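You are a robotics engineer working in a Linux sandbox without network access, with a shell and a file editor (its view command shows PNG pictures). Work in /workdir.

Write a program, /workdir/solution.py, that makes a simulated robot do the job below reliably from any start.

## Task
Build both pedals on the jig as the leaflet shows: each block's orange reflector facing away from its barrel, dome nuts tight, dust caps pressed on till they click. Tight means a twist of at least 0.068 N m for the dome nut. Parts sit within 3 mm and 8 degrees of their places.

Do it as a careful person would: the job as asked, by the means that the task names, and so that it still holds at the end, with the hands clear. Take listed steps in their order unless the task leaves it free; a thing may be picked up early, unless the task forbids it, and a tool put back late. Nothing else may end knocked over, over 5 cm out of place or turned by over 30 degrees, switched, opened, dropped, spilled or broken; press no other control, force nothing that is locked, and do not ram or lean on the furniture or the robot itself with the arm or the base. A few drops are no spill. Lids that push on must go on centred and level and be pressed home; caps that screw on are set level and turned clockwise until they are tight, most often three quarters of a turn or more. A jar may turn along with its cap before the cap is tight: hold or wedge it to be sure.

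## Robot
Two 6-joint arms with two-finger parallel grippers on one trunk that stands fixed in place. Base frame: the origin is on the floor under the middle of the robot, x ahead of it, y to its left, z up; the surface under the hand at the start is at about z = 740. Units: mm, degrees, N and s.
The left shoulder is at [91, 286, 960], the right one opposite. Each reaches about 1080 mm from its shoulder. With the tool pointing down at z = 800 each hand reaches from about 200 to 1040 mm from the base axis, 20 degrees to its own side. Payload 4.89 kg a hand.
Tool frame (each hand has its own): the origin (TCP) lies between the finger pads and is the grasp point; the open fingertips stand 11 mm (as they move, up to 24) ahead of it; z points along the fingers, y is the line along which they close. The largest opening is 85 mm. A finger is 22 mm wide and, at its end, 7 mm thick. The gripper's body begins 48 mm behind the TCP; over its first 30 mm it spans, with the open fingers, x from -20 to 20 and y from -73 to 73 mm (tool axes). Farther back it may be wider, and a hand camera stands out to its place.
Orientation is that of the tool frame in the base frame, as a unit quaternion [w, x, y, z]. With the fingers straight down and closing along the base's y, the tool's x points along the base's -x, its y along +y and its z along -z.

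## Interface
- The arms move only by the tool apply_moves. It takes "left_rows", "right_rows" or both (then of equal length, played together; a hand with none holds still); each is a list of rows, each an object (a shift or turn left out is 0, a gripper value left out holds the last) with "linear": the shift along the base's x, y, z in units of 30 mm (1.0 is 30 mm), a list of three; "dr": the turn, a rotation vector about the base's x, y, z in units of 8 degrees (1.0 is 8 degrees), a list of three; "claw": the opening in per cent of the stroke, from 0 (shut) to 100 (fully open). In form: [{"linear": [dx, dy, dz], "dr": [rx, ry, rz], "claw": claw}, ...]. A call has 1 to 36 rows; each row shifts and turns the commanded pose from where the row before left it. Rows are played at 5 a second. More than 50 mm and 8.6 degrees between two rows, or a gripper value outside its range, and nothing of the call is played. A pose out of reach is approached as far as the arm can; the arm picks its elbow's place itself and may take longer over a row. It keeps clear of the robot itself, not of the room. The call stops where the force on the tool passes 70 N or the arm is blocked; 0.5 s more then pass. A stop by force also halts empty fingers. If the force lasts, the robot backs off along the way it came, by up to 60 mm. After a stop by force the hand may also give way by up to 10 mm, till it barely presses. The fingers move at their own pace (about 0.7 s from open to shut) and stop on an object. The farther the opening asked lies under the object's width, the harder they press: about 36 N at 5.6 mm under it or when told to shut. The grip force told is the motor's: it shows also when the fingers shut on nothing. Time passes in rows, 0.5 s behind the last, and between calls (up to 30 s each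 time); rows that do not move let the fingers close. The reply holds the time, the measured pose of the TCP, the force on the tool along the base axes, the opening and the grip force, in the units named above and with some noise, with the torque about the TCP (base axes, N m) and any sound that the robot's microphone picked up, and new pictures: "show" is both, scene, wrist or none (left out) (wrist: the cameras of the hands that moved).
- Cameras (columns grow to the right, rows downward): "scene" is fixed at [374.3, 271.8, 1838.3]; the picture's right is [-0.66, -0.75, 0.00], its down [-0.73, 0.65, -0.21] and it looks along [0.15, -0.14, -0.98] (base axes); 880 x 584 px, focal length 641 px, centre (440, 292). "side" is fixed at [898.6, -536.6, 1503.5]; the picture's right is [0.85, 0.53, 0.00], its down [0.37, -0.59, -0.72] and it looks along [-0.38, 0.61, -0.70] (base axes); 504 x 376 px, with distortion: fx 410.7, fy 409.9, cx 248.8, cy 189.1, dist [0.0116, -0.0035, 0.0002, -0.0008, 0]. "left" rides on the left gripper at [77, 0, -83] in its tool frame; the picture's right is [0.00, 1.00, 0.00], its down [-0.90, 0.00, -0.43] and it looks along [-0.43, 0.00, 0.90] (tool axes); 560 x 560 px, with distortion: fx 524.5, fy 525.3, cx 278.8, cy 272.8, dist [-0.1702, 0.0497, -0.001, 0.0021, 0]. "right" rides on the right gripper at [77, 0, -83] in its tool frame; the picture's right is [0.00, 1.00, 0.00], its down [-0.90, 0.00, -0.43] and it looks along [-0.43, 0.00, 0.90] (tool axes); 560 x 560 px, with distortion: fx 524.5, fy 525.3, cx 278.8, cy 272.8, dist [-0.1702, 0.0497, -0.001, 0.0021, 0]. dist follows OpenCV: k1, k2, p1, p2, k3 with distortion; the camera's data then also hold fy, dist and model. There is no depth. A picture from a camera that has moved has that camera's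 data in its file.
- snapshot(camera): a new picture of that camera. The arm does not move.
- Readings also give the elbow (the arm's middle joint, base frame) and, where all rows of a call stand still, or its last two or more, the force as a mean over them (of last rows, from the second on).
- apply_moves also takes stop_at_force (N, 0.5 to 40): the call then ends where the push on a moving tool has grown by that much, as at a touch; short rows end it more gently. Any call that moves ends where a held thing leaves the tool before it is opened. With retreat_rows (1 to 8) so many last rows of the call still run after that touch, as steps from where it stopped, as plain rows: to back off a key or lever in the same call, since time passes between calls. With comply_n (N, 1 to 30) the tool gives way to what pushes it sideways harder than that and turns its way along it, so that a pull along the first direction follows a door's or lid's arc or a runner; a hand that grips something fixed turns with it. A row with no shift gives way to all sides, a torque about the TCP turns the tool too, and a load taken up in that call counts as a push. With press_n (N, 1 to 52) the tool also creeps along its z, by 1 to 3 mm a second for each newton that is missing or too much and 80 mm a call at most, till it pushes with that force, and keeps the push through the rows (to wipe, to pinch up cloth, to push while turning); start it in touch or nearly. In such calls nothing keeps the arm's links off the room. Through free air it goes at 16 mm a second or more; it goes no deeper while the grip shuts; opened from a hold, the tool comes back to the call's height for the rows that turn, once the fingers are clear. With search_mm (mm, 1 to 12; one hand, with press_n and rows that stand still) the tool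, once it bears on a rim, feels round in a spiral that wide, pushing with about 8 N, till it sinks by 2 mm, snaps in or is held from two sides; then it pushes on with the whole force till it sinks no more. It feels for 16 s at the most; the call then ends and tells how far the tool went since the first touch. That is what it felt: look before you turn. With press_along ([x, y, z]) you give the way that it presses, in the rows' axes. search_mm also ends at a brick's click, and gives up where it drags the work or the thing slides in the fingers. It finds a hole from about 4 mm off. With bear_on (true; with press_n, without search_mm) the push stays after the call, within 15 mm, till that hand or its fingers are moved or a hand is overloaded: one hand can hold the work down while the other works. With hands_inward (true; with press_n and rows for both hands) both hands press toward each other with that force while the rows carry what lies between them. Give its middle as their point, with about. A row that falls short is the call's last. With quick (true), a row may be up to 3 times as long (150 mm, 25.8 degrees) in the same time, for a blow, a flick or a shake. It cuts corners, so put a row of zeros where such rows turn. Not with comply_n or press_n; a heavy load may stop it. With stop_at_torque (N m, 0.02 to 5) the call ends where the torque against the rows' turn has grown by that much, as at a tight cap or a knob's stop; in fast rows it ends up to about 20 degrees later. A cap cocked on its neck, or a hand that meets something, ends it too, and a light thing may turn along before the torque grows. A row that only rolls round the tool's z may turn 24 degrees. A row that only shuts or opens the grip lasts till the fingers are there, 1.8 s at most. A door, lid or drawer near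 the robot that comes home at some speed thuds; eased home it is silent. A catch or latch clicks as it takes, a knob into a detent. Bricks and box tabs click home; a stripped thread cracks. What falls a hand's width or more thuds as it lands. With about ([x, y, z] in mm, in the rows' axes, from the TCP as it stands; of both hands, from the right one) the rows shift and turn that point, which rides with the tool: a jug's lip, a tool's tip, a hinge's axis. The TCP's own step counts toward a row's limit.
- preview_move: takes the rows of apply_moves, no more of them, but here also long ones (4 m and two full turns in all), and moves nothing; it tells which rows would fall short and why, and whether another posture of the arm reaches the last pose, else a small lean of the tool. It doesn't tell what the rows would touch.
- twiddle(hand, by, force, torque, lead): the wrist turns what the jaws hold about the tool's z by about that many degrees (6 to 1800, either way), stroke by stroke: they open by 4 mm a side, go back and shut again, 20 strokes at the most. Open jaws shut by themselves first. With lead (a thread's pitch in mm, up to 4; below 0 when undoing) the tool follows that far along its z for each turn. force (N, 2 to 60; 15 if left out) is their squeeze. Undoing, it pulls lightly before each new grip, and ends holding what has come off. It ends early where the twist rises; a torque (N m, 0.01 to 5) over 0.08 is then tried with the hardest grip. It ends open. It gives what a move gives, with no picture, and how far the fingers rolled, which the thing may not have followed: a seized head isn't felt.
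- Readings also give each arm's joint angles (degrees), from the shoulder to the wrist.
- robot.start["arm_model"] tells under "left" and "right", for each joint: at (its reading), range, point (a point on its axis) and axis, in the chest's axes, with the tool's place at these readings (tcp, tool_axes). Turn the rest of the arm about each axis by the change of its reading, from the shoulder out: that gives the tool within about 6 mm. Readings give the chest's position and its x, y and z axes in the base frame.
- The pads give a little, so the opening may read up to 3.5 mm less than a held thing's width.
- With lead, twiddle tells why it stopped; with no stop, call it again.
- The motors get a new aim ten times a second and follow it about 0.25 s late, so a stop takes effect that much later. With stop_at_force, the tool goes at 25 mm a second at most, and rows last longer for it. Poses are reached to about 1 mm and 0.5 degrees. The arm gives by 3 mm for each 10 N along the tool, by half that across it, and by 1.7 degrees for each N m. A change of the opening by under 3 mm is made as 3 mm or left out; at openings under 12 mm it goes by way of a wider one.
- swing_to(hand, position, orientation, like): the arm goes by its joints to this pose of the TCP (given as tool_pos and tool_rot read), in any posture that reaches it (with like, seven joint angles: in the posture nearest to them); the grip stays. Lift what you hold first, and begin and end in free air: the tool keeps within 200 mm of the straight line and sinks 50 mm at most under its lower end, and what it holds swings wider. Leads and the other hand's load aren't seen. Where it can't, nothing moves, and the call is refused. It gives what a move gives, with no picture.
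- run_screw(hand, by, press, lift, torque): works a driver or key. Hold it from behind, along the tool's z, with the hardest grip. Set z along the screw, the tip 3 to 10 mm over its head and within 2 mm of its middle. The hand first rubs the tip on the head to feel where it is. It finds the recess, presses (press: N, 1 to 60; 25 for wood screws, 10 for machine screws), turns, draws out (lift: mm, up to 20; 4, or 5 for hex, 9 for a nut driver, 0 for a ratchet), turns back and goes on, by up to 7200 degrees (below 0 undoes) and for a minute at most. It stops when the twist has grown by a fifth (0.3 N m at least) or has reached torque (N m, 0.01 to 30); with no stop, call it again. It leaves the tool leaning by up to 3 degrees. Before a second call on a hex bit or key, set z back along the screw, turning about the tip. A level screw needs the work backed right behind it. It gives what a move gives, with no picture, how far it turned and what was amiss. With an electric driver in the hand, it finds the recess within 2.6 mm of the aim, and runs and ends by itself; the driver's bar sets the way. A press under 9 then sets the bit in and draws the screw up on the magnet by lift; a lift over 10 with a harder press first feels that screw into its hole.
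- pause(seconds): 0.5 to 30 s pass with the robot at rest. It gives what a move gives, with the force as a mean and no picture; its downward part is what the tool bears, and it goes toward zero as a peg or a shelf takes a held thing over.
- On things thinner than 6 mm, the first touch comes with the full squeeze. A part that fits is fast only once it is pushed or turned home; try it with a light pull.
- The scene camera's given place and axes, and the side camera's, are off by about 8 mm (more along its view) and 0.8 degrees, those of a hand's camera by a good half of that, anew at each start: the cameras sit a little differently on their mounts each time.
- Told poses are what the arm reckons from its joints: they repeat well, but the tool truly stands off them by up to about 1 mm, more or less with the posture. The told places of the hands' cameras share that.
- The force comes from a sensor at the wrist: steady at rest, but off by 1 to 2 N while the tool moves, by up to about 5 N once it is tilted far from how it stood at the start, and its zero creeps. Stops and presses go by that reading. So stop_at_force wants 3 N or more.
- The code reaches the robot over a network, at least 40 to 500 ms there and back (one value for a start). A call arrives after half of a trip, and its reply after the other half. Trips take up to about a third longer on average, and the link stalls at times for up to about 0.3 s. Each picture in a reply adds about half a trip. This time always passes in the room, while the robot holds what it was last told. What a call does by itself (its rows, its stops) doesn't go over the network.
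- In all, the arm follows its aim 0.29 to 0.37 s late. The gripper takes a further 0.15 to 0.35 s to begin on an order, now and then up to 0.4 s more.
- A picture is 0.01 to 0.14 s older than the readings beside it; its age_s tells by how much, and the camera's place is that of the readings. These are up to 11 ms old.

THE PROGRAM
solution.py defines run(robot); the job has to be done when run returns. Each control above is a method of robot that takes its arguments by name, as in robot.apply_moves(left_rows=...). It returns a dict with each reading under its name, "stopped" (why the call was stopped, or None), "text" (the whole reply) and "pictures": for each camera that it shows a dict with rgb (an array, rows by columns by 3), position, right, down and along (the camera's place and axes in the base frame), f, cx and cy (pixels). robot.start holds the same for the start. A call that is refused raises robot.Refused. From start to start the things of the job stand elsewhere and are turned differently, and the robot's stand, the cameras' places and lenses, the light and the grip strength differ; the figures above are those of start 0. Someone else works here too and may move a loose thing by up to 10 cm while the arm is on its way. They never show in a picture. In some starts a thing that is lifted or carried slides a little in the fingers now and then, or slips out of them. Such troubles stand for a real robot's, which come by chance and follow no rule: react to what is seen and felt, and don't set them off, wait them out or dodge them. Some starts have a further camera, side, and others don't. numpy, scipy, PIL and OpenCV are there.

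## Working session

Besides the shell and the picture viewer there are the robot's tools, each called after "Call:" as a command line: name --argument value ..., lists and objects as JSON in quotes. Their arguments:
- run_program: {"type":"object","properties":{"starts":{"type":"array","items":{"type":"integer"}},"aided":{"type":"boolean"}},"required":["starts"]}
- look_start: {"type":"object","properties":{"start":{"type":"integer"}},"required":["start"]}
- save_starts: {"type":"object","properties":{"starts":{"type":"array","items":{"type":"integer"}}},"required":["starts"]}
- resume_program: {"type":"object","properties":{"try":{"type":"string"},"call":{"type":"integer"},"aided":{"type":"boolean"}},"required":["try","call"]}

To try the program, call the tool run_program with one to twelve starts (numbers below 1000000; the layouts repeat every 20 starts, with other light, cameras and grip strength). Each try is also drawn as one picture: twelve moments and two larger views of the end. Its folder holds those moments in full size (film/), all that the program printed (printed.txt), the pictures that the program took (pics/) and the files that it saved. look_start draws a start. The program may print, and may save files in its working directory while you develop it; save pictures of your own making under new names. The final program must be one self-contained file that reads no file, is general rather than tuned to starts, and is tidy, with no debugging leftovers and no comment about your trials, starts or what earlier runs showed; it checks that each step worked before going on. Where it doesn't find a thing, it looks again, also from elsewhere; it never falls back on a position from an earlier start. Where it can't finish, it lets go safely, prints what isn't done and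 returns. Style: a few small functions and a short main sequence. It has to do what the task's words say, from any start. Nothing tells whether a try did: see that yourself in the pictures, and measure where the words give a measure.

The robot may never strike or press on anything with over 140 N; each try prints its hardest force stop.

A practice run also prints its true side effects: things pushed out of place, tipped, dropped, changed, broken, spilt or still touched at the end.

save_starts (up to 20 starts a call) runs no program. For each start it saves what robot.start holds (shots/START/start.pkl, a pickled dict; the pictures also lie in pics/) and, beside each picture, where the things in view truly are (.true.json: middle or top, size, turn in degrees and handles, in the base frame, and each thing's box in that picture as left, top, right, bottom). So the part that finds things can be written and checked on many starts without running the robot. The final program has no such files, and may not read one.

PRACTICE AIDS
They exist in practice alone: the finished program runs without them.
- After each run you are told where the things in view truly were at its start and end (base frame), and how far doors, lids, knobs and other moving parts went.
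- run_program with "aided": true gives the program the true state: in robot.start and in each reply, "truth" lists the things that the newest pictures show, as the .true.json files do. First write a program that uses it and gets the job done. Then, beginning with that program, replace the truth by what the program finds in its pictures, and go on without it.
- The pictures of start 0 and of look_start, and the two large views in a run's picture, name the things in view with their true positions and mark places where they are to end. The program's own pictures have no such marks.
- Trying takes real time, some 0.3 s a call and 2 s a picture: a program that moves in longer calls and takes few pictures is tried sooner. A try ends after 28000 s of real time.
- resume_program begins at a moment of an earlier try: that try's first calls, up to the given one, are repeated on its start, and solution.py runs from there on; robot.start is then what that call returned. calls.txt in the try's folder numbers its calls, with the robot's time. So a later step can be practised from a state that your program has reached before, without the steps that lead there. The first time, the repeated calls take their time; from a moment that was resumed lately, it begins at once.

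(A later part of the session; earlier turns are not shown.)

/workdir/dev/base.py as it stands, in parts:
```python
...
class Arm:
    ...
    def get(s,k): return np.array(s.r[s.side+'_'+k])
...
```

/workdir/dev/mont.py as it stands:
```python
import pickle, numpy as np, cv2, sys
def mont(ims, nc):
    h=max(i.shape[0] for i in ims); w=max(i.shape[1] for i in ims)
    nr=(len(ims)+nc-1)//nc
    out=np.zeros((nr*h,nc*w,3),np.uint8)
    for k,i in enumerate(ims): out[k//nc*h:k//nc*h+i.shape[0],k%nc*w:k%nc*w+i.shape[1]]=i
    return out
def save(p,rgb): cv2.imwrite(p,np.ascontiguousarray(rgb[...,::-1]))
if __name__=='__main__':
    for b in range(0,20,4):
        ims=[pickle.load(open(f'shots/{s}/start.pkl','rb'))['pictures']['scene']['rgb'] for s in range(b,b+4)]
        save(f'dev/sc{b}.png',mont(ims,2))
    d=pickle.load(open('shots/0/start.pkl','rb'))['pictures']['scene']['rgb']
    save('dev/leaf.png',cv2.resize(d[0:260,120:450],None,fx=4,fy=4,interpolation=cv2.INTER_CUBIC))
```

View /workdir/dev/a.png

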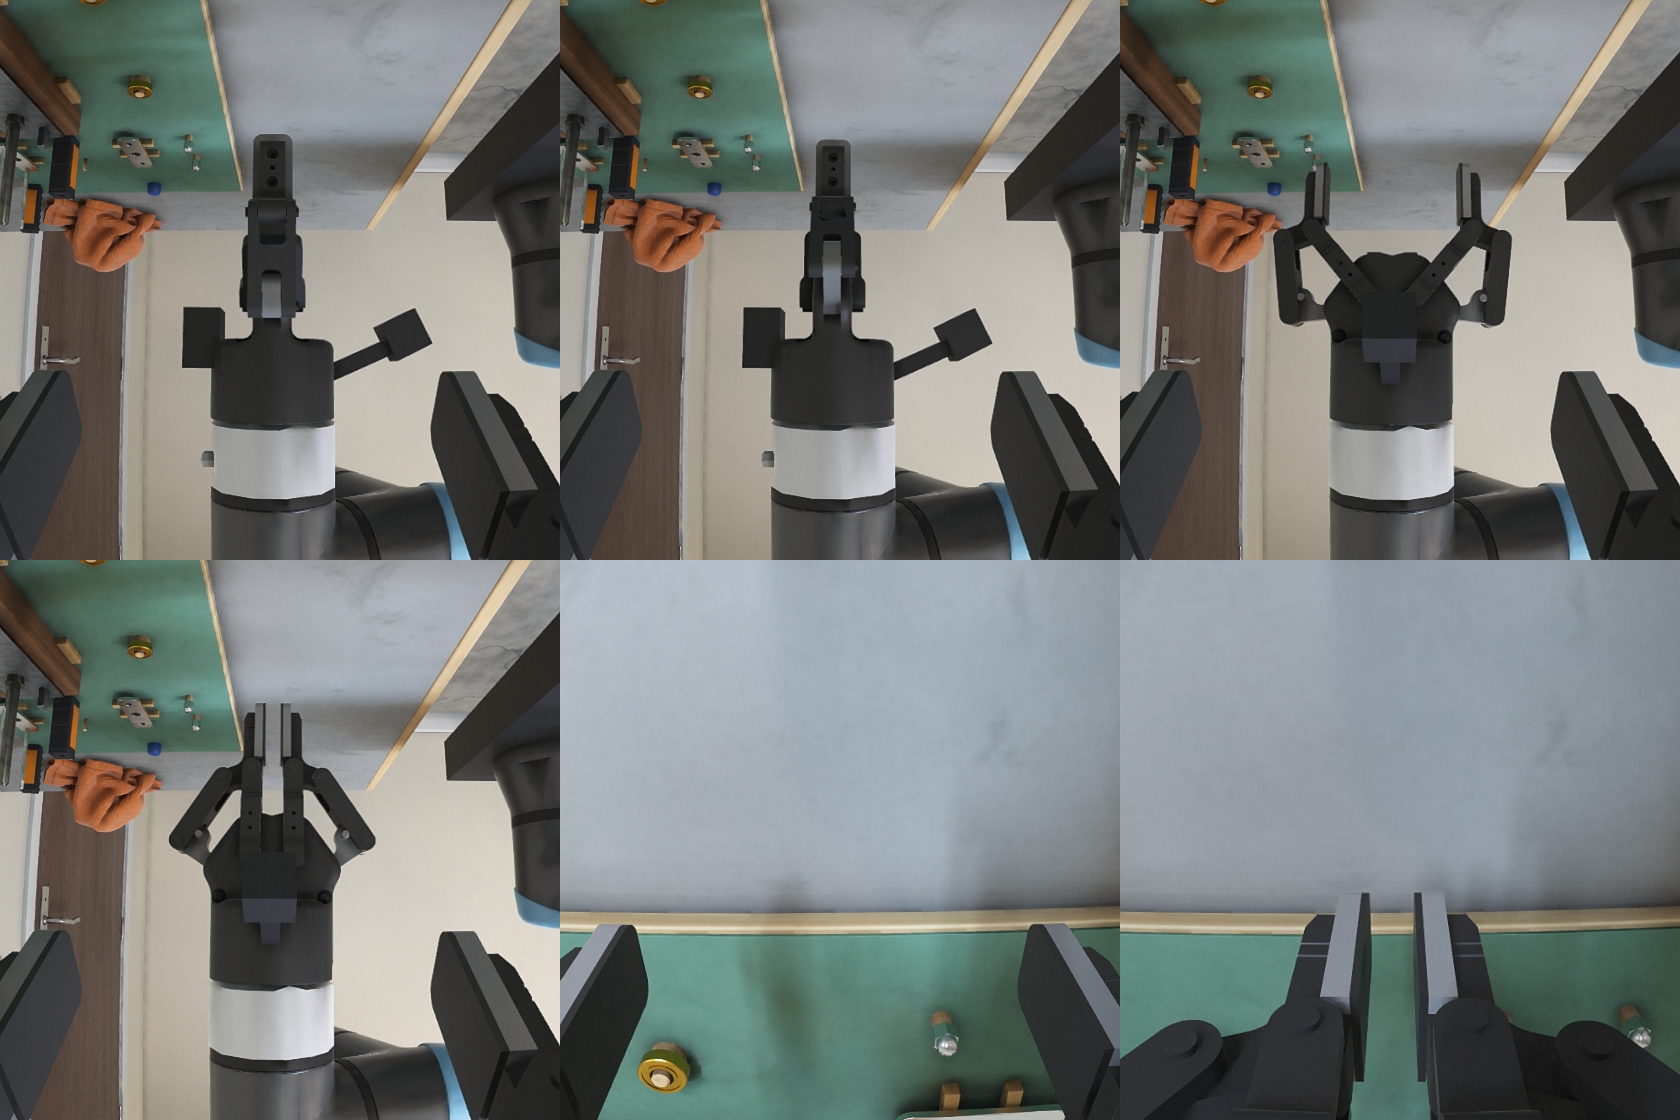

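View /workdir/dev/b.png

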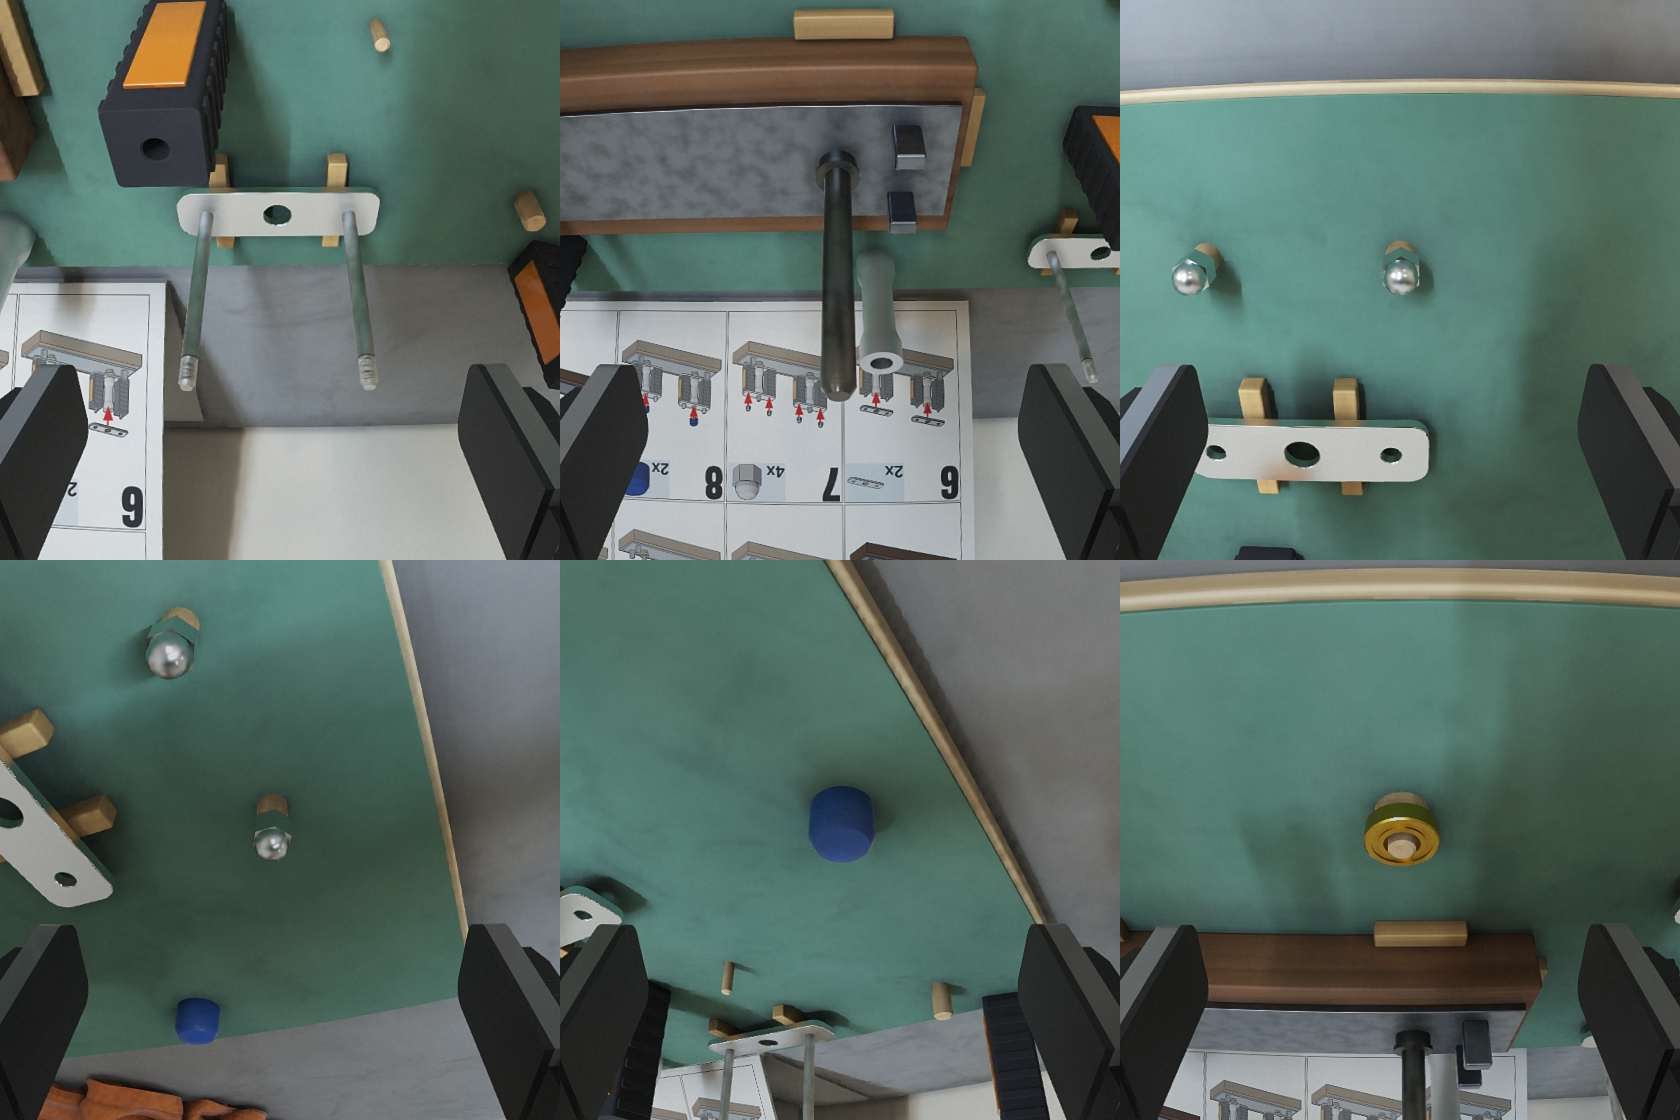

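```bash
cd /workdir; cat > dev/vis.py <<'E'
import numpy as np, cv2, pickle, sys
from scipy.spatial import ConvexHull
from scipy.spatial.transform import Rotation as Rot
from mont import mont, save
def pose(p=(0,0,0),yaw=0.,R=None):
    T=np.eye(4); T[:3,3]=p; T[:3,:3]=Rot.from_euler('z',yaw,degrees=True).as_matrix() if R is None else R; return T
def nudge(v): return pose(v[:3],R=Rot.from_rotvec(v[3:6],degrees=True).as_matrix())
def put(T,P): return P@T[:3,:3].T+T[:3,3]
inv=np.linalg.inv
class View:
    def __init__(s,pic,fix=np.eye(4)):
        s.rgb=pic['rgb']; s.img=cv2.GaussianBlur(s.rgb.astype(np.float32),(0,0),0.7)
        R=Rot.from_matrix(np.array([pic['right'],pic['down'],pic['along']]).T).as_matrix()
        s.told=pose(pic['position'],R=R); s.T=s.told@fix
        s.f=np.array([pic['f'],pic.get('fy',pic['f'])]); s.c=np.array([pic['cx'],pic['cy']]); s.k=pic.get('dist',np.zeros(5))
    def px(s,P,T=None):
        Q=put(inv(s.T if T is None else T),P); z=np.maximum(Q[...,2],1e-3); x,y=Q[...,0]/z,Q[...,1]/z
        r=np.minimum(x*x+y*y,1.5); k1,k2,p1,p2,k3=s.k; g=1+r*(k1+r*(k2+r*k3))
        return np.stack([x*g+2*p1*x*y+p2*(r+2*x*x),y*g+p1*(r+2*y*y)+2*p2*x*y],-1)*s.f+s.c
    def ray(s,uv):
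        K=np.array([[s.f[0],0,s.c[0]],[0,s.f[1],s.c[1]],[0,0,1]])
        q=cv2.undistortPointsIter(np.array(uv,float).reshape(-1,1,2),K,np.array(s.k),None,None,(3,20,1e-6))[:,0]
        return np.c_[q,np.ones(len(q))]@s.T[:3,:3].T
    def at(s,uv,z):
        d=s.ray(uv); return s.T[:3,3]+d*((z-s.T[2,3])/d[:,2:])
def ring(r,z,x=0,y=0,n=32):
    a=np.arange(n)*2*np.pi/n; return np.c_[x+r*np.cos(a),y+r*np.sin(a),np.full(n,float(z))]
def lathe(prof,x=0,y=0,n=32): return np.vstack([ring(r,z,x,y,n) for r,z in prof])
def slab(sx,sy,z0,z1,r=0.,x=0,y=0):
    q=ring(r,0,n=24 if r else 4)
    return np.vstack([q+[x+a*(sx/2-r),y+b*(sy/2-r),z] for a in (-1,1) for b in (-1,1) for z in (z0,z1)])
class Shape:
    def __init__(s,solids,rims=(),step=2.5):
        s.planes=[];E=[]
        for v in solids:
            h=ConvexHull(v); s.planes.append(np.unique(h.equations.round(6),axis=0)); N=h.equations[:,:3]
            for i,(tri,nb) in enumerate(zip(h.simplices,h.neighbors)):
                for k,j in enumerate(nb):
                    if j>i and N[i]@N[j]<0.9999: E.append((v[tri[k-1]],v[tri[k-2]],N[i],N[j],N[i]@N[j]<0.6))
        for v,n in rims: E+=[(a,b,n,n,True) for a,b in zip(v,np.roll(v,1,0))]
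        rows=[]
        for a,b,n1,n2,sharp in E:
            L=np.linalg.norm(b-a); m=int(np.ceil(L/step))
            rows+=[np.r_[a+(b-a)*(i+.5)/m,(b-a)/L,n1,n2,sharp,L/m] for i in range(m)]
        r=np.array(rows); s.P,s.t,s.n1,s.n2,s.sharp,s.w=r[:,:3],r[:,3:6],r[:,6:9],r[:,9:12],r[:,12]>0,r[:,13]
    def hides(s,eye,P):
        out=np.zeros(len(P),bool)
        for pl in s.planes:
            a=P@pl[:,:3].T+pl[:,3]+0.15; b=pl[:,:3]@eye+pl[:,3]+0.15
            t=a/np.where(a==b,1e-9,a-b)
            lo=np.where(a>b,t,0).max(1); hi=np.where(a<=b,t,1).min(1)
            out|=np.maximum(lo,0)<np.minimum(hi,1)
        return out
    def seen(s,eye):
        d=eye-s.P; f1=(d*s.n1).sum(1)>0; f2=(d*s.n2).sum(1)>0
        i=np.flatnonzero((f1^f2)|(f1&f2&s.sharp)); return i[~s.hides(eye,s.P[i])]
def edges(v,P,t,R,T=None):
    uv=v.px(P,T); d=v.px(P+0.1*t,T)-uv; d/=np.linalg.norm(d,axis=1)[:,None]+1e-9; n=d[:,::-1]*[1,-1]
    o=np.arange(-R-1,R+1.1,.5)
    g=(uv[:,None]+o[None,:,None]*n[:,None]).astype(np.float32)
    pr=cv2.remap(v.img,g[...,0],g[...,1],cv2.INTER_LINEAR,borderMode=cv2.BORDER_REPLICATE)
    G=np.linalg.norm(pr[:,2:]-pr[:,:-2],axis=2); o=o[1:-1]
    G2=G[:,1:-1]*((G[:,1:-1]>=G[:,2:])&(G[:,1:-1]>=G[:,:-2]))
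    k=(np.sqrt(G2)*np.exp(-.5*(o[1:-1]/R)**2)).argmax(1)+1; i=np.arange(len(P))
    a,b,c=G[i,k-1],G[i,k],G[i,k+1]
    off=o[k]+.5*np.clip(.5*(a-c)/np.minimum(a-2*b+c,-1e-6),-.5,.5)
    ok=(uv>3).all(1)&(uv<np.array(v.rgb.shape[1::-1])-4).all(1)&(G2[i,k-1]>2)
    return uv+off[:,None]*n,n,np.minimum(b/12,1)*ok
def draw(v,items,scale=2,box=None):
    im=cv2.resize(v.rgb,None,fx=scale,fy=scale,interpolation=cv2.INTER_CUBIC); U=[]
    for sh,T in items:
        i=sh.seen(put(inv(T),v.T[:3,3])); uv=(v.px(put(T,sh.P[i]))+.5)*scale-.5; U.append(uv)
        for u in uv.round().astype(int):
            if 0<=u[0]<im.shape[1] and 0<=u[1]<im.shape[0]: im[u[1]:u[1]+2,u[0]:u[0]+2]=(255,0,255)
    if box:
        U=np.vstack(U); c=(U.min(0)+U.max(0))/2; return cv2.getRectSubPix(im,(box,box),(float(round(c[0]))+.5,float(round(c[1]))+.5))
    return im
E
cat > dev/fit1.py <<'E'
from vis import *
o=pickle.load(open('../runs/003_start0/explore.pkl','rb'))
V=[View(list(r['pictures'].values())[0]) for n,r in o]
for (n,r),v in list(zip(o,V))[:35:4]:
    q=r['left_tool_rot']; T=pose(r['left_tool_pos'],R=Rot.from_quat(q[1:]+q[:1]).as_matrix()); M=inv(T)@v.told
    print(M[:3,3].round(2),M[:3,2].round(4),M[:3,0].round(4))
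UP=np.array([0,0,1.])
def plate(d): return Shape([slab(d[0],d[1],-4,0,d[2])],[(ring(d[3],0),UP),(ring(d[4],0,d[5],n=16),UP),(ring(d[4],0,-d[5],n=16),UP)])
x=np.r_[np.zeros(6),601,369,766,0,0,0]; d=[88,26,7,6.2,3.6,30]
sh=plate(d); sh_top=sh.P[:,2]>-.01
def Ts(x): return nudge(x[:6]),pose(x[6:9],-90)@nudge(np.r_[0,0,0,x[9:12]])
for R in (16,16,12,10,8,6,4,3,2,2,2):
    F,T=Ts(x); obs=[]
    for v in V[:7]:
        v.T=v.told@F; i=sh.seen(put(inv(T),v.T[:3,3])); i=i[sh_top[i]]
        obs.append((v,i,*edges(v,put(T,sh.P[i]),sh.t[i]@T[:3,:3].T,R)))
    def res(x):
        F,T=Ts(x); return np.concatenate([((v.px(put(T,sh.P[i]),v.told@F)-uv)*n).sum(1) for v,i,uv,n,w in obs])
    w0=np.concatenate([b[4] for b in obs])
    for it in range(4):
        r=res(x); J=np.array([(res(x+.01*e)-r)/.01 for e in np.eye(12)]).T; w=w0/(1+(r/(R/3))**2)
        x-=np.linalg.solve(J.T@(J*w[:,None])+1e-3*np.eye(12),J.T@(w*r))
    print(R,x.round(2),np.sqrt((w*r*r).sum()/w.sum()).round(2))
F,T=Ts(x); np.save('F0.npy',F)
for v,i,uv,n,w in obs:
    P=sh.P[i]; Q=put(inv(T),v.at(uv,T[2,3])); out=[]
    for cx,rr in ((0,7),(30,4.5),(-30,4.5)):
        m=np.hypot(P[:,0]-cx,P[:,1])<rr; A=np.c_[2*Q[m,:2],np.ones(m.sum())]; c=np.linalg.lstsq(A,(Q[m,:2]**2).sum(1),rcond=None)[0]; out+=[c[0],c[1],np.sqrt(c[2]+c[0]**2+c[1]**2)]
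    out+=[np.median(Q[m,k]) for m,k in ((P[:,0]>43.9,0),(P[:,0]<-43.9,0),(P[:,1]>12.9,1),(P[:,1]<-12.9,1))]
    print(np.round(out,2))
save('a.png',mont([draw(v,[(sh,T)],2,500) for v in V[:6]],3))
E
cd dev; python3 fit1.py
```

```text
[ 76.74   0.5  -84.07] [-0.4306  0.0017  0.9025] [ 0.0017  1.     -0.001 ]
[ 76.88  -0.53 -83.89] [-4.303e-01  1.000e-04  9.027e-01] [-5.e-04  1.e+00 -4.e-04]
[ 76.13   0.45 -83.65] [-0.4306  0.001   0.9025] [ 7.e-04  1.e+00 -8.e-04]
[ 76.96   0.99 -83.62] [-4.294e-01  2.000e-04  9.031e-01] [ 4.e-04  1.e+00 -0.e+00]
[ 75.98   0.56 -83.45] [-0.4306  0.0012  0.9026] [-0.      1.     -0.0013]
[ 7.776e+01  3.000e-02 -8.363e+01] [-0.4307  0.0016  0.9025] [ 2.1e-03  1.0e+00 -8.0e-04]
[ 75.95   0.49 -83.8 ] [-4.294e-01  5.000e-04  9.031e-01] [ 9.e-04  1.e+00 -1.e-04]
[ 76.24   0.58 -83.59] [-0.4314  0.      0.9021] [1.e-04 1.e+00 0.e+00]
[ 76.24   0.58 -83.59] [-0.4314  0.      0.9021] [1.e-04 1.e+00 0.e+00]
16 [ 4.4600e+00  2.4300e+00  3.8900e+00  5.0000e-01 -7.6000e-01 -1.6000e-01
  6.0201e+02  3.7016e+02  7.6665e+02 -9.1000e-01 -1.3000e-01  2.0000e-01] 1.27
16 [ 4.8500e+00  3.8900e+00  4.5300e+00  8.5000e-01 -8.7000e-01  9.8000e-01
  6.0203e+02  3.7015e+02  7.6670e+02 -1.3000e+00  3.4000e-01 -8.7000e-01] 0.92
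12 [ 5.1500e+00  3.9100e+00  4.4600e+00  8.5000e-01 -9.5000e-01  1.0800e+00
  6.0203e+02  3.7015e+02  7.6673e+02 -1.2700e+00  3.5000e-01 -9.7000e-01] 0.85
10 [ 5.1500e+00  3.7600e+00  4.4500e+00  8.1000e-01 -9.5000e-01  1.0400e+00
  6.0203e+02  3.7015e+02  7.6673e+02 -1.2100e+00  3.5000e-01 -9.3000e-01] 0.81
8 [ 5.1500e+00  3.6800e+00  4.4200e+00  7.9000e-01 -9.5000e-01  9.8000e-01
  6.0202e+02  3.7015e+02  7.6672e+02 -1.1700e+00  3.4000e-01 -8.6000e-01] 0.77
6 [ 5.2100e+00  3.4600e+00  4.3800e+00  7.4000e-01 -9.6000e-01  9.5000e-01
  6.0202e+02  3.7016e+02  7.6672e+02 -1.0900e+00  3.4000e-01 -8.3000e-01] 0.72
4 [ 5.3100e+00  3.1500e+00  4.3600e+00  6.6000e-01 -9.9000e-01  9.1000e-01
  6.0202e+02  3.7015e+02  7.6670e+02 -9.5000e-01  3.3000e-01 -8.0000e-01] 0.63
3 [ 5.2100e+00  2.7900e+00  4.3400e+00  5.8000e-01 -9.6000e-01  8.5000e-01
  6.0201e+02  3.7014e+02  7.6669e+02 -8.2000e-01  3.2000e-01 -7.2000e-01] 0.56
2 [ 5.2600e+00  2.3500e+00  4.3500e+00  4.7000e-01 -9.7000e-01  7.4000e-01
  6.0201e+02  3.7014e+02  7.6668e+02 -6.7000e-01  3.1000e-01 -6.1000e-01] 0.45
2 [ 5.3000e+00  2.3400e+00  4.3400e+00  4.6000e-01 -9.8000e-01  7.5000e-01
  6.0201e+02  3.7014e+02  7.6668e+02 -6.6000e-01  3.1000e-01 -6.3000e-01] 0.45
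2 [ 5.3500e+00  2.4000e+00  4.3700e+00  4.8000e-01 -9.9000e-01  7.8000e-01
  6.0202e+02  3.7013e+02  7.6668e+02 -6.8000e-01  3.2000e-01 -6.6000e-01] 0.45
[ 3.000e-02 -4.000e-02  6.030e+00  3.081e+01  1.400e-01  3.450e+00
 -3.055e+01 -1.900e-01  3.460e+00  4.403e+01 -4.372e+01  1.310e+01
 -1.298e+01]
[-3.000e-02 -7.000e-02  6.170e+00  3.046e+01 -4.000e-02  3.400e+00
 -3.064e+01  2.000e-02  3.330e+00  4.370e+01 -4.382e+01  1.285e+01
 -1.293e+01]
[  0.25   0.1    6.12  30.17  -0.24   3.27 -30.7    0.18   3.56  43.91
 -43.64  12.95 -12.87]
[-1.000e-02 -5.000e-02  6.080e+00  3.086e+01 -2.200e-01  3.570e+00
 -3.092e+01 -6.000e-02  3.460e+00  4.376e+01 -4.393e+01  1.291e+01
 -1.324e+01]
[ 2.300e-01  1.000e-01  6.020e+00  3.021e+01 -2.000e-02  3.360e+00
 -3.089e+01  4.000e-02  3.540e+00  4.410e+01 -4.376e+01  1.316e+01
 -1.305e+01]
[-4.000e-02  4.000e-02  6.140e+00  3.088e+01  3.000e-02  3.380e+00
 -3.006e+01 -7.000e-02  3.600e+00  4.389e+01 -4.396e+01  1.297e+01
 -1.308e+01]
[ 5.000e-02 -8.000e-02  6.160e+00  3.078e+01 -4.000e-02  3.440e+00
 -3.073e+01  5.000e-02  3.540e+00  4.395e+01 -4.365e+01  1.305e+01
 -1.317e+01]
```

View /workdir/dev/a.png

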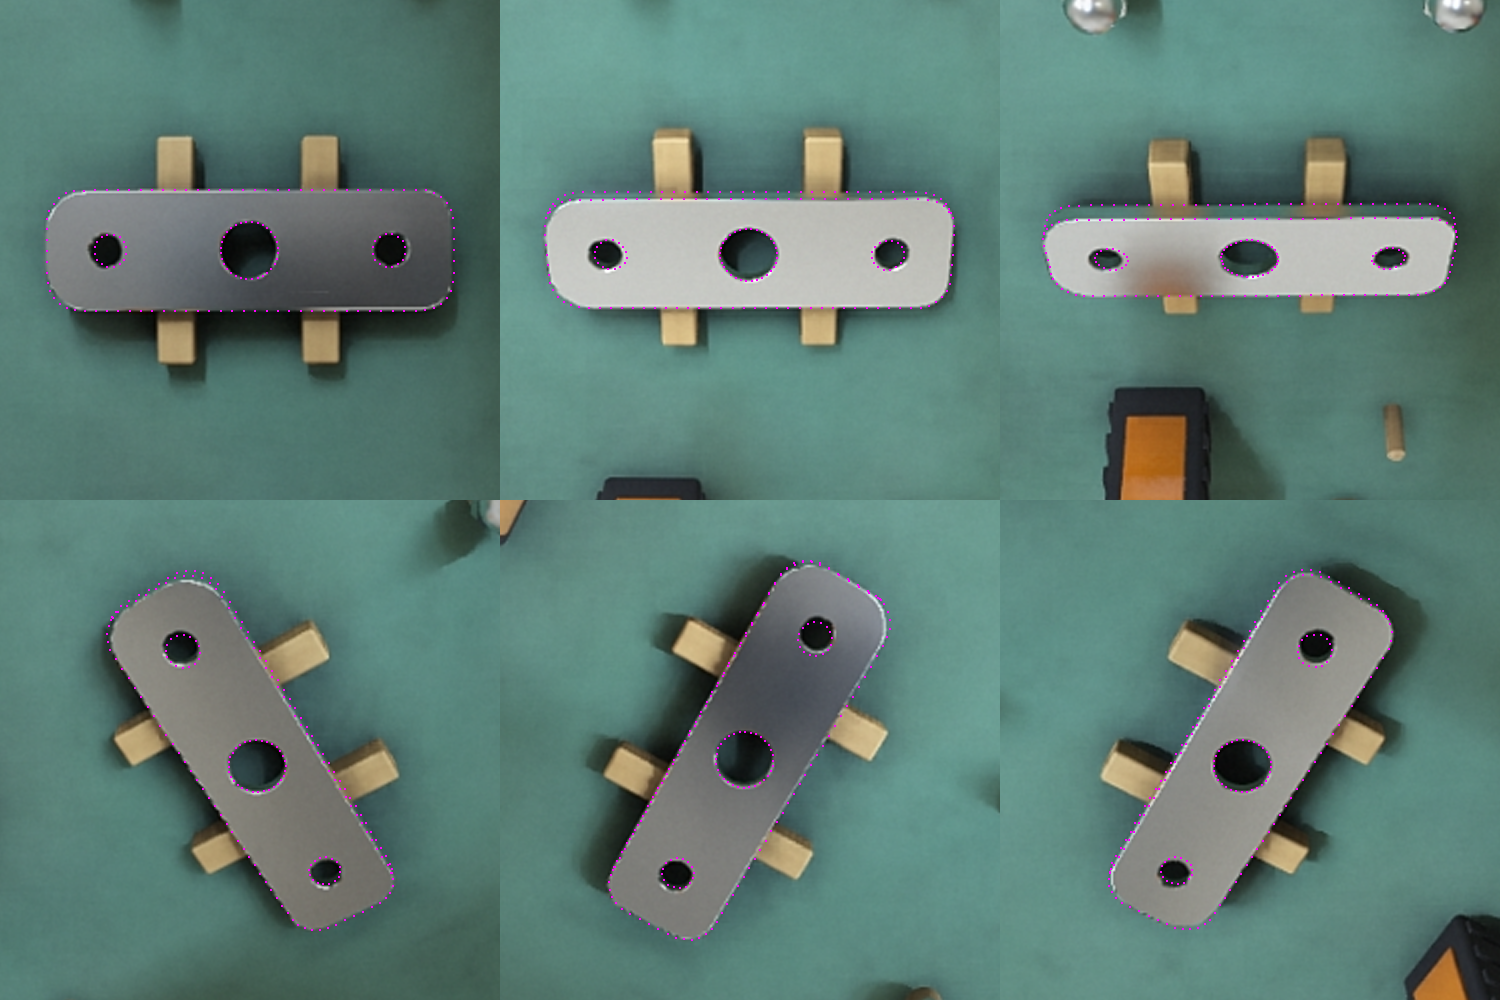

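```bash
cd /workdir/dev; cat >> vis.py <<'E'
np.set_printoptions(precision=2,suppress=True,linewidth=160)
UP=np.array([0,0,1.])
MOUNT=pose([77,0,-83],R=np.array([[0,1,0],[-0.90262,0,-0.43043],[-0.43043,0,0.90262]]).T)
def mkview(r,side,F=np.eye(4)):
    v=View(r['pictures'][side]); v.tool=pose(r[side+'_tool_pos'],R=v.told[:3,:3]@MOUNT[:3,:3].T); v.told0=v.told; v.told=v.tool@MOUNT; v.T=v.told@F; return v
def fit(V,sh,T0,free,Rs=(10,8,6,4,3,2,2),cal=None,keep=None):
    x=np.zeros(12); free=list(free)+([] if cal is None else list(range(6,12)))
    def Ts(x): return pose(x[:3])@T0@nudge(np.r_[0,0,0,x[3:6]]),(None if cal is None else cal@nudge(x[6:]))
    for R in Rs:
        T,F=Ts(x); obs=[]
        for v in V:
            if F is not None: v.T=v.told@F
            i=sh.seen(put(inv(T),v.T[:3,3]))
            if keep is not None: i=i[keep[i]]
            uv,n,w=edges(v,put(T,sh.P[i]),sh.t[i]@T[:3,:3].T,R); obs.append((v,i,uv,n,w*sh.w[i]))
        def res(x):
            T,F=Ts(x); return np.concatenate([((v.px(put(T,sh.P[i]),None if F is None else v.told@F)-uv)*n).sum(1) for v,i,uv,n,w in obs])
        w0=np.concatenate([b[4] for b in obs])
        for it in range(4):
            r=res(x); J=np.array([(res(x+.01*e)-r)/.01 for e in np.eye(12)[free]]).T; w=w0/(1+(r/(R/3))**2)
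            x[free]-=np.linalg.solve(J.T@(J*w[:,None])+1e-3*np.eye(len(free)),J.T@(w*r))
    T,F=Ts(x); return T,F,(w0*np.exp(-.5*(r/.7)**2)).sum()/sum(sh.w[b[1]].sum() for b in obs),x
def tri(pairs):
    A=np.zeros((3,3));b=np.zeros(3)
    for v,uv in pairs:
        d=v.ray(uv)[0]; d/=np.linalg.norm(d); M=np.eye(3)-np.outer(d,d); A+=M; b+=M@v.T[:3,3]
    return np.linalg.solve(A,b)
E
cat > fit2.py <<'E'
from vis import *
o=pickle.load(open('../runs/003_start0/explore.pkl','rb'))
V=[mkview(r,'left') for n,r in o[:35]]
print(np.array([v.told0[:3,3]-v.told[:3,3] for v in V[:28:2]]).T)
sh=Shape([slab(88,26,-4,0,7)],[(ring(6.1,0),UP),(ring(3.5,0,31,n=16),UP),(ring(3.5,0,-31,n=16),UP)])
F=np.load('F0.npy'); keep=sh.P[:,2]>-.01
T,F,s,x=fit(V[:7],sh,pose([601,369,766],-90),[0,1,2,5],cal=F,keep=keep); print(T[:3,3],x,s,F[:3,3],Rot.from_matrix(F[:3,:3]).as_rotvec(degrees=True))
for v in V: v.T=v.told@F
np.save('F1.npy',F)
for v in V[:7]: print(fit([v],sh,T,[0,1,5],keep=keep)[2:][1][:6])
def inner(r,h,c,cr): return Shape([slab(88,26,-4,0,7)]+[lathe([(r,0),(r,h-c),(cr,h)],x,n=16) for x in (-31,31)],[(ring(6.1,0),UP)])
sh2=inner(3,83.5,2,1.6); T2,_,s,x=fit(V[7:14],sh2,pose([761,374,766],-90),[0,1,2,3,4,5]); print('inner',T2[:3,3],x[:6],s)
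from scipy.optimize import minimize
def opt(mk,p0,Vs,T,free,st):
    f=lambda p:-fit(Vs,mk(*p),T,free,Rs=(3,2))[2]
    p=np.array(p0,float); best=f(p)
    for sc in (1,.5,.25):
        for k in range(len(p)):
            for sg in (1,-1):
                while True:
                    q=p.copy(); q[k]+=sg*sc*st[k]; b=f(q)
                    if b<best: best,p=b,q
                    else: break
    T=fit(Vs,mk(*p),T,free,Rs=(3,2,2))[0]
    print(mk.__name__,p,T[:3,3],best); return mk(*p),T
def rod(r,c,cr): return Shape([lathe([(r,-30),(r,-c),(cr,0)],x,n=16) for x in (-31,31)],step=1)
a=opt(rod,[3,2,1.6],V[7:14],T2@pose([0,0,83.5]),[0,1,2],[.2,.5,.3])
print(tri([(V[16],(279,392)),(mkview(pickle.load(open('../runs/002_start0/explore.pkl','rb'))[2][1],'left',F),(269,403))]))
save('a.png',mont([V[i].rgb for i in (14,17,18)],3))
save('b.png',mont([draw(v,[(sh2,T2)],2,600) for v in V[8:11]],3))
E
python3 fit2.py
```

```text
[[0.71 0.96 0.33 0.65 0.88 0.68 0.86 0.69 0.74 0.39 0.53 0.04 0.78 0.81]
 [0.71 0.3  0.49 0.32 0.57 0.56 0.56 0.46 0.67 0.51 0.4  0.53 0.19 0.6 ]
 [0.87 0.9  0.84 0.9  0.67 0.82 0.54 1.15 0.86 0.54 0.78 0.87 1.05 0.91]]
[601.4  369.73 765.62] [ 0.4   0.73 -0.38  0.    0.   -0.02 -0.   -0.64 -0.03 -0.18  0.06 -0.67] 0.8112066364635311 [5.35 1.76 4.33] [ 0.3  -0.93  0.12]
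[ 0.06 -0.14  0.    0.    0.    0.03]
[-0.07  0.24  0.    0.    0.    0.09]
[0.1  0.1  0.   0.   0.   0.05]
[-0.07  0.1   0.    0.    0.   -0.15]
[ 0.09 -0.17  0.    0.    0.    0.12]
[-0.12  0.03  0.    0.    0.   -0.06]
[ 0.02 -0.18  0.    0.    0.   -0.04]
inner [761.37 374.59 765.79] [ 0.37  0.59 -0.21  0.16 -0.64 -0.02] 0.6329247626694197
rod [3.   1.12 1.53] [761.18 375.56 848.55] -0.46463928232518076
[681.53 220.47 892.96]
```

View /workdir/dev/a.png

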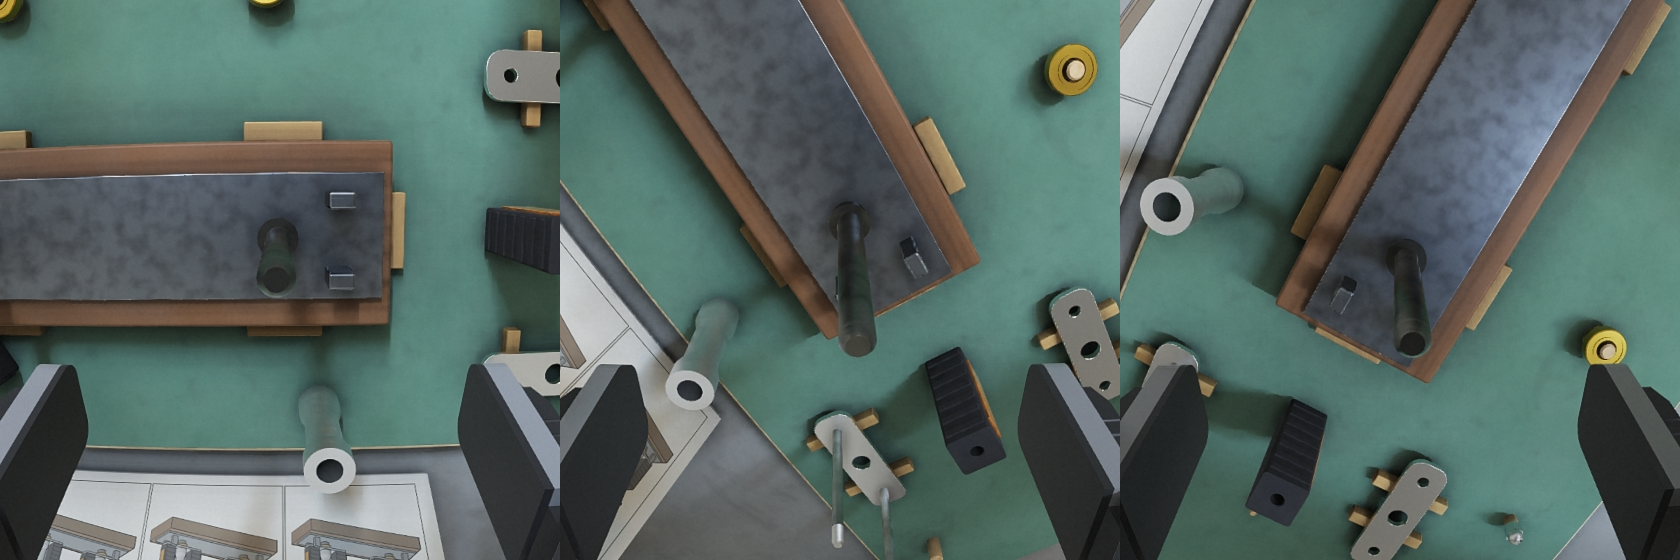

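```bash
cd /workdir/dev; cat > fit3.py <<'E'
from vis import *
o=pickle.load(open('../runs/003_start0/explore.pkl','rb')); F=np.load('F1.npy')
V=[mkview(r,'left',F) for n,r in o[:35]]
o2=pickle.load(open('../runs/002_start0/explore.pkl','rb')); W=[mkview(r,'left',F) for n,r in o2]
a,b,c=V[14],V[17],V[18]
print('tip',tri([(a,(276,278)),(b,(297,344)),(c,(292,342))]))
print('steel',tri([(a,(384,173)),(b,(390,272)),(c,(188,320))]))
print('post',tri([(a,(342,201)),(b,(356,268)),(c,(224,301))]))
print('wood',tri([(a,(391,142)),(b,(420,262)),(c,(157,305))]),tri([(a,(389,325)),(b,(269,339)),(c,(308,382))]))
def opt(mk,p0,Vs,T,free,st):
    f=lambda p:-fit(Vs,mk(*p),T,free,Rs=(3,2))[2]
    p=np.array(p0,float); T=fit(Vs,mk(*p),T,free)[0]; best=f(p)
    for sc in (1,.5,.25):
        for k in range(len(p)):
            for sg in (1,-1):
                while True:
                    q=p.copy(); q[k]+=sg*sc*st[k]; b=f(q)
                    if b<best: best,p=b,q
                    else: break
    T=fit(Vs,mk(*p),T,free,Rs=(3,2,2))[0]
    print(mk.__name__,p,T[:3,3],best); return mk(*p),T
def spindle(r,c,cr): return Shape([lathe([(r,-80),(r,-c),(cr,0)])])
sp=opt(spindle,[5.5,4,3],V[14:21]+W[2:3]+W[4:5],pose([681.4,220,893]),[0,1,2],[.2,1,.4])
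def collar(r,h): return Shape([lathe([(r,-h),(r,0)])],step=1)
co=opt(collar,[9,4],V[14:21]+W[2:3]+W[4:5]+[V[26]],pose([681.4,220,786]),[2],[.4,1])
def post(sx,sy,x,y,h): return Shape([slab(sx,sy,-h,0,0,s*x,y) for s in(-1,1)],step=1)
po=opt(post,[6,10,17,27,18],V[14:21]+W[2:3]+W[4:5]+[V[26]],pose([681.4,220,800]),[2],[.5,.5,.5,.5,1])
def steel(sx,sy): return Shape([slab(sx,sy,-2,0,0)],step=4)
st=opt(steel,[60,250],V[14:21]+W[2:5],pose([681.4,144.6,782]),[0,1,2,5],[1,1])
print(fit([W[3],W[1]],sp[0],pose([681.4,69,sp[1][2,3]]),[0,1])[0][:3,3])
def barrel(r,h,r2,h2,b): return Shape([lathe([(r,-h),(r,0)]),lathe([(r2,-72+h2),(r2,-h2)]),lathe([(r,-72),(r,-72+h)])],[(ring(b,0),UP)])
ba=opt(barrel,[11,8,9,15,6],[V[14],V[16],V[17],V[18],W[10],W[2]],pose([780,241,826]),[0,1,2],[.2,1,.4,2,.2])
def block(sx,sy,r,b): return Shape([slab(sx,sy,-72,0,r)],[(ring(b,0,n=16),UP)])
bl=opt(block,[24,24,2,3.4],[V[7],V[8],V[9],V[17],V[18],W[7],W[8]],pose([681,344,826],180),[0,1,2,5],[.4,.4,.5,.2])
def cap(r,c,cr): return Shape([lathe([(r,-17),(r,-c),(cr,0)])],step=1)
ca=opt(cap,[10.5,3,8],[V[23],V[24],W[9],V[22]],pose([612,514,771]),[0,1,2],[.2,.5,.4])
def bearing(r,b): return Shape([lathe([(r,-7),(r,0)])],[(ring(b,0),UP)],step=1)
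be=opt(bearing,[12,5.8],[V[25],V[26],W[5],V[17]],pose([556,214,768]),[0,1,2],[.2,.2])
def nut(h,r,zc): return Shape([lathe([(5.77,0),(5.77,h)],n=6),lathe([(r,h)]+[(r*np.cos(a),zc+r*np.sin(a)) for a in np.radians([0,18,36,54,72,88])],n=24)],step=1)
nu=opt(nut,[6,4.7,8.3],[V[21],V[22],W[6],V[34]],pose([531,404,762]),[0,1,2],[.5,.2,.4])
save('a.png',mont([draw(V[16],[sp,co,po],2,600),draw(V[26],[co,po],4,600),draw(V[17],[ba],3,600),draw(V[9],[bl],3,600),draw(V[24],[ca],6,600),draw(V[22],[nu],8,600)],3))
E
python3 fit3.py
```

```text
tip [680.72 220.05 892.29]
steel [671.21 275.34 771.03]
post [676.57 258.01 772.12]
wood [667.88 234.55 885.65] [683.06 228.66 901.41]
spindle [5.3 3.5 2.3] [682.07 219.84 894.58] -0.4020644518575027
collar [9.2  5.25] [681.4  220.   792.14] -0.3544978372421904
post [ 5.62 10.   17.12 27.12 19.25] [681.4  220.   806.08] -0.4650056404989429
steel [ 59.75 249.5 ] [681.47 144.2  786.01] -0.4604706140620051
[682.12  69.57 894.58]
barrel [11.55 11.75  9.2   3.    6.05] [780.65 241.33 825.8 ] -0.4217146161610194
block [24.8  25.2   2.75  3.5 ] [681.6  345.29 825.48] -0.4805641195296092
cap [10.2   3.12  7.7 ] [612.39 515.38 770.06] -0.5328355819195503
bearing [11.8  5.7] [557.27 215.04 765.74] -0.5838691005329544
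nut [6.75 4.85 7.9 ] [531.38 405.71 760.94] -0.44601027564683227
```

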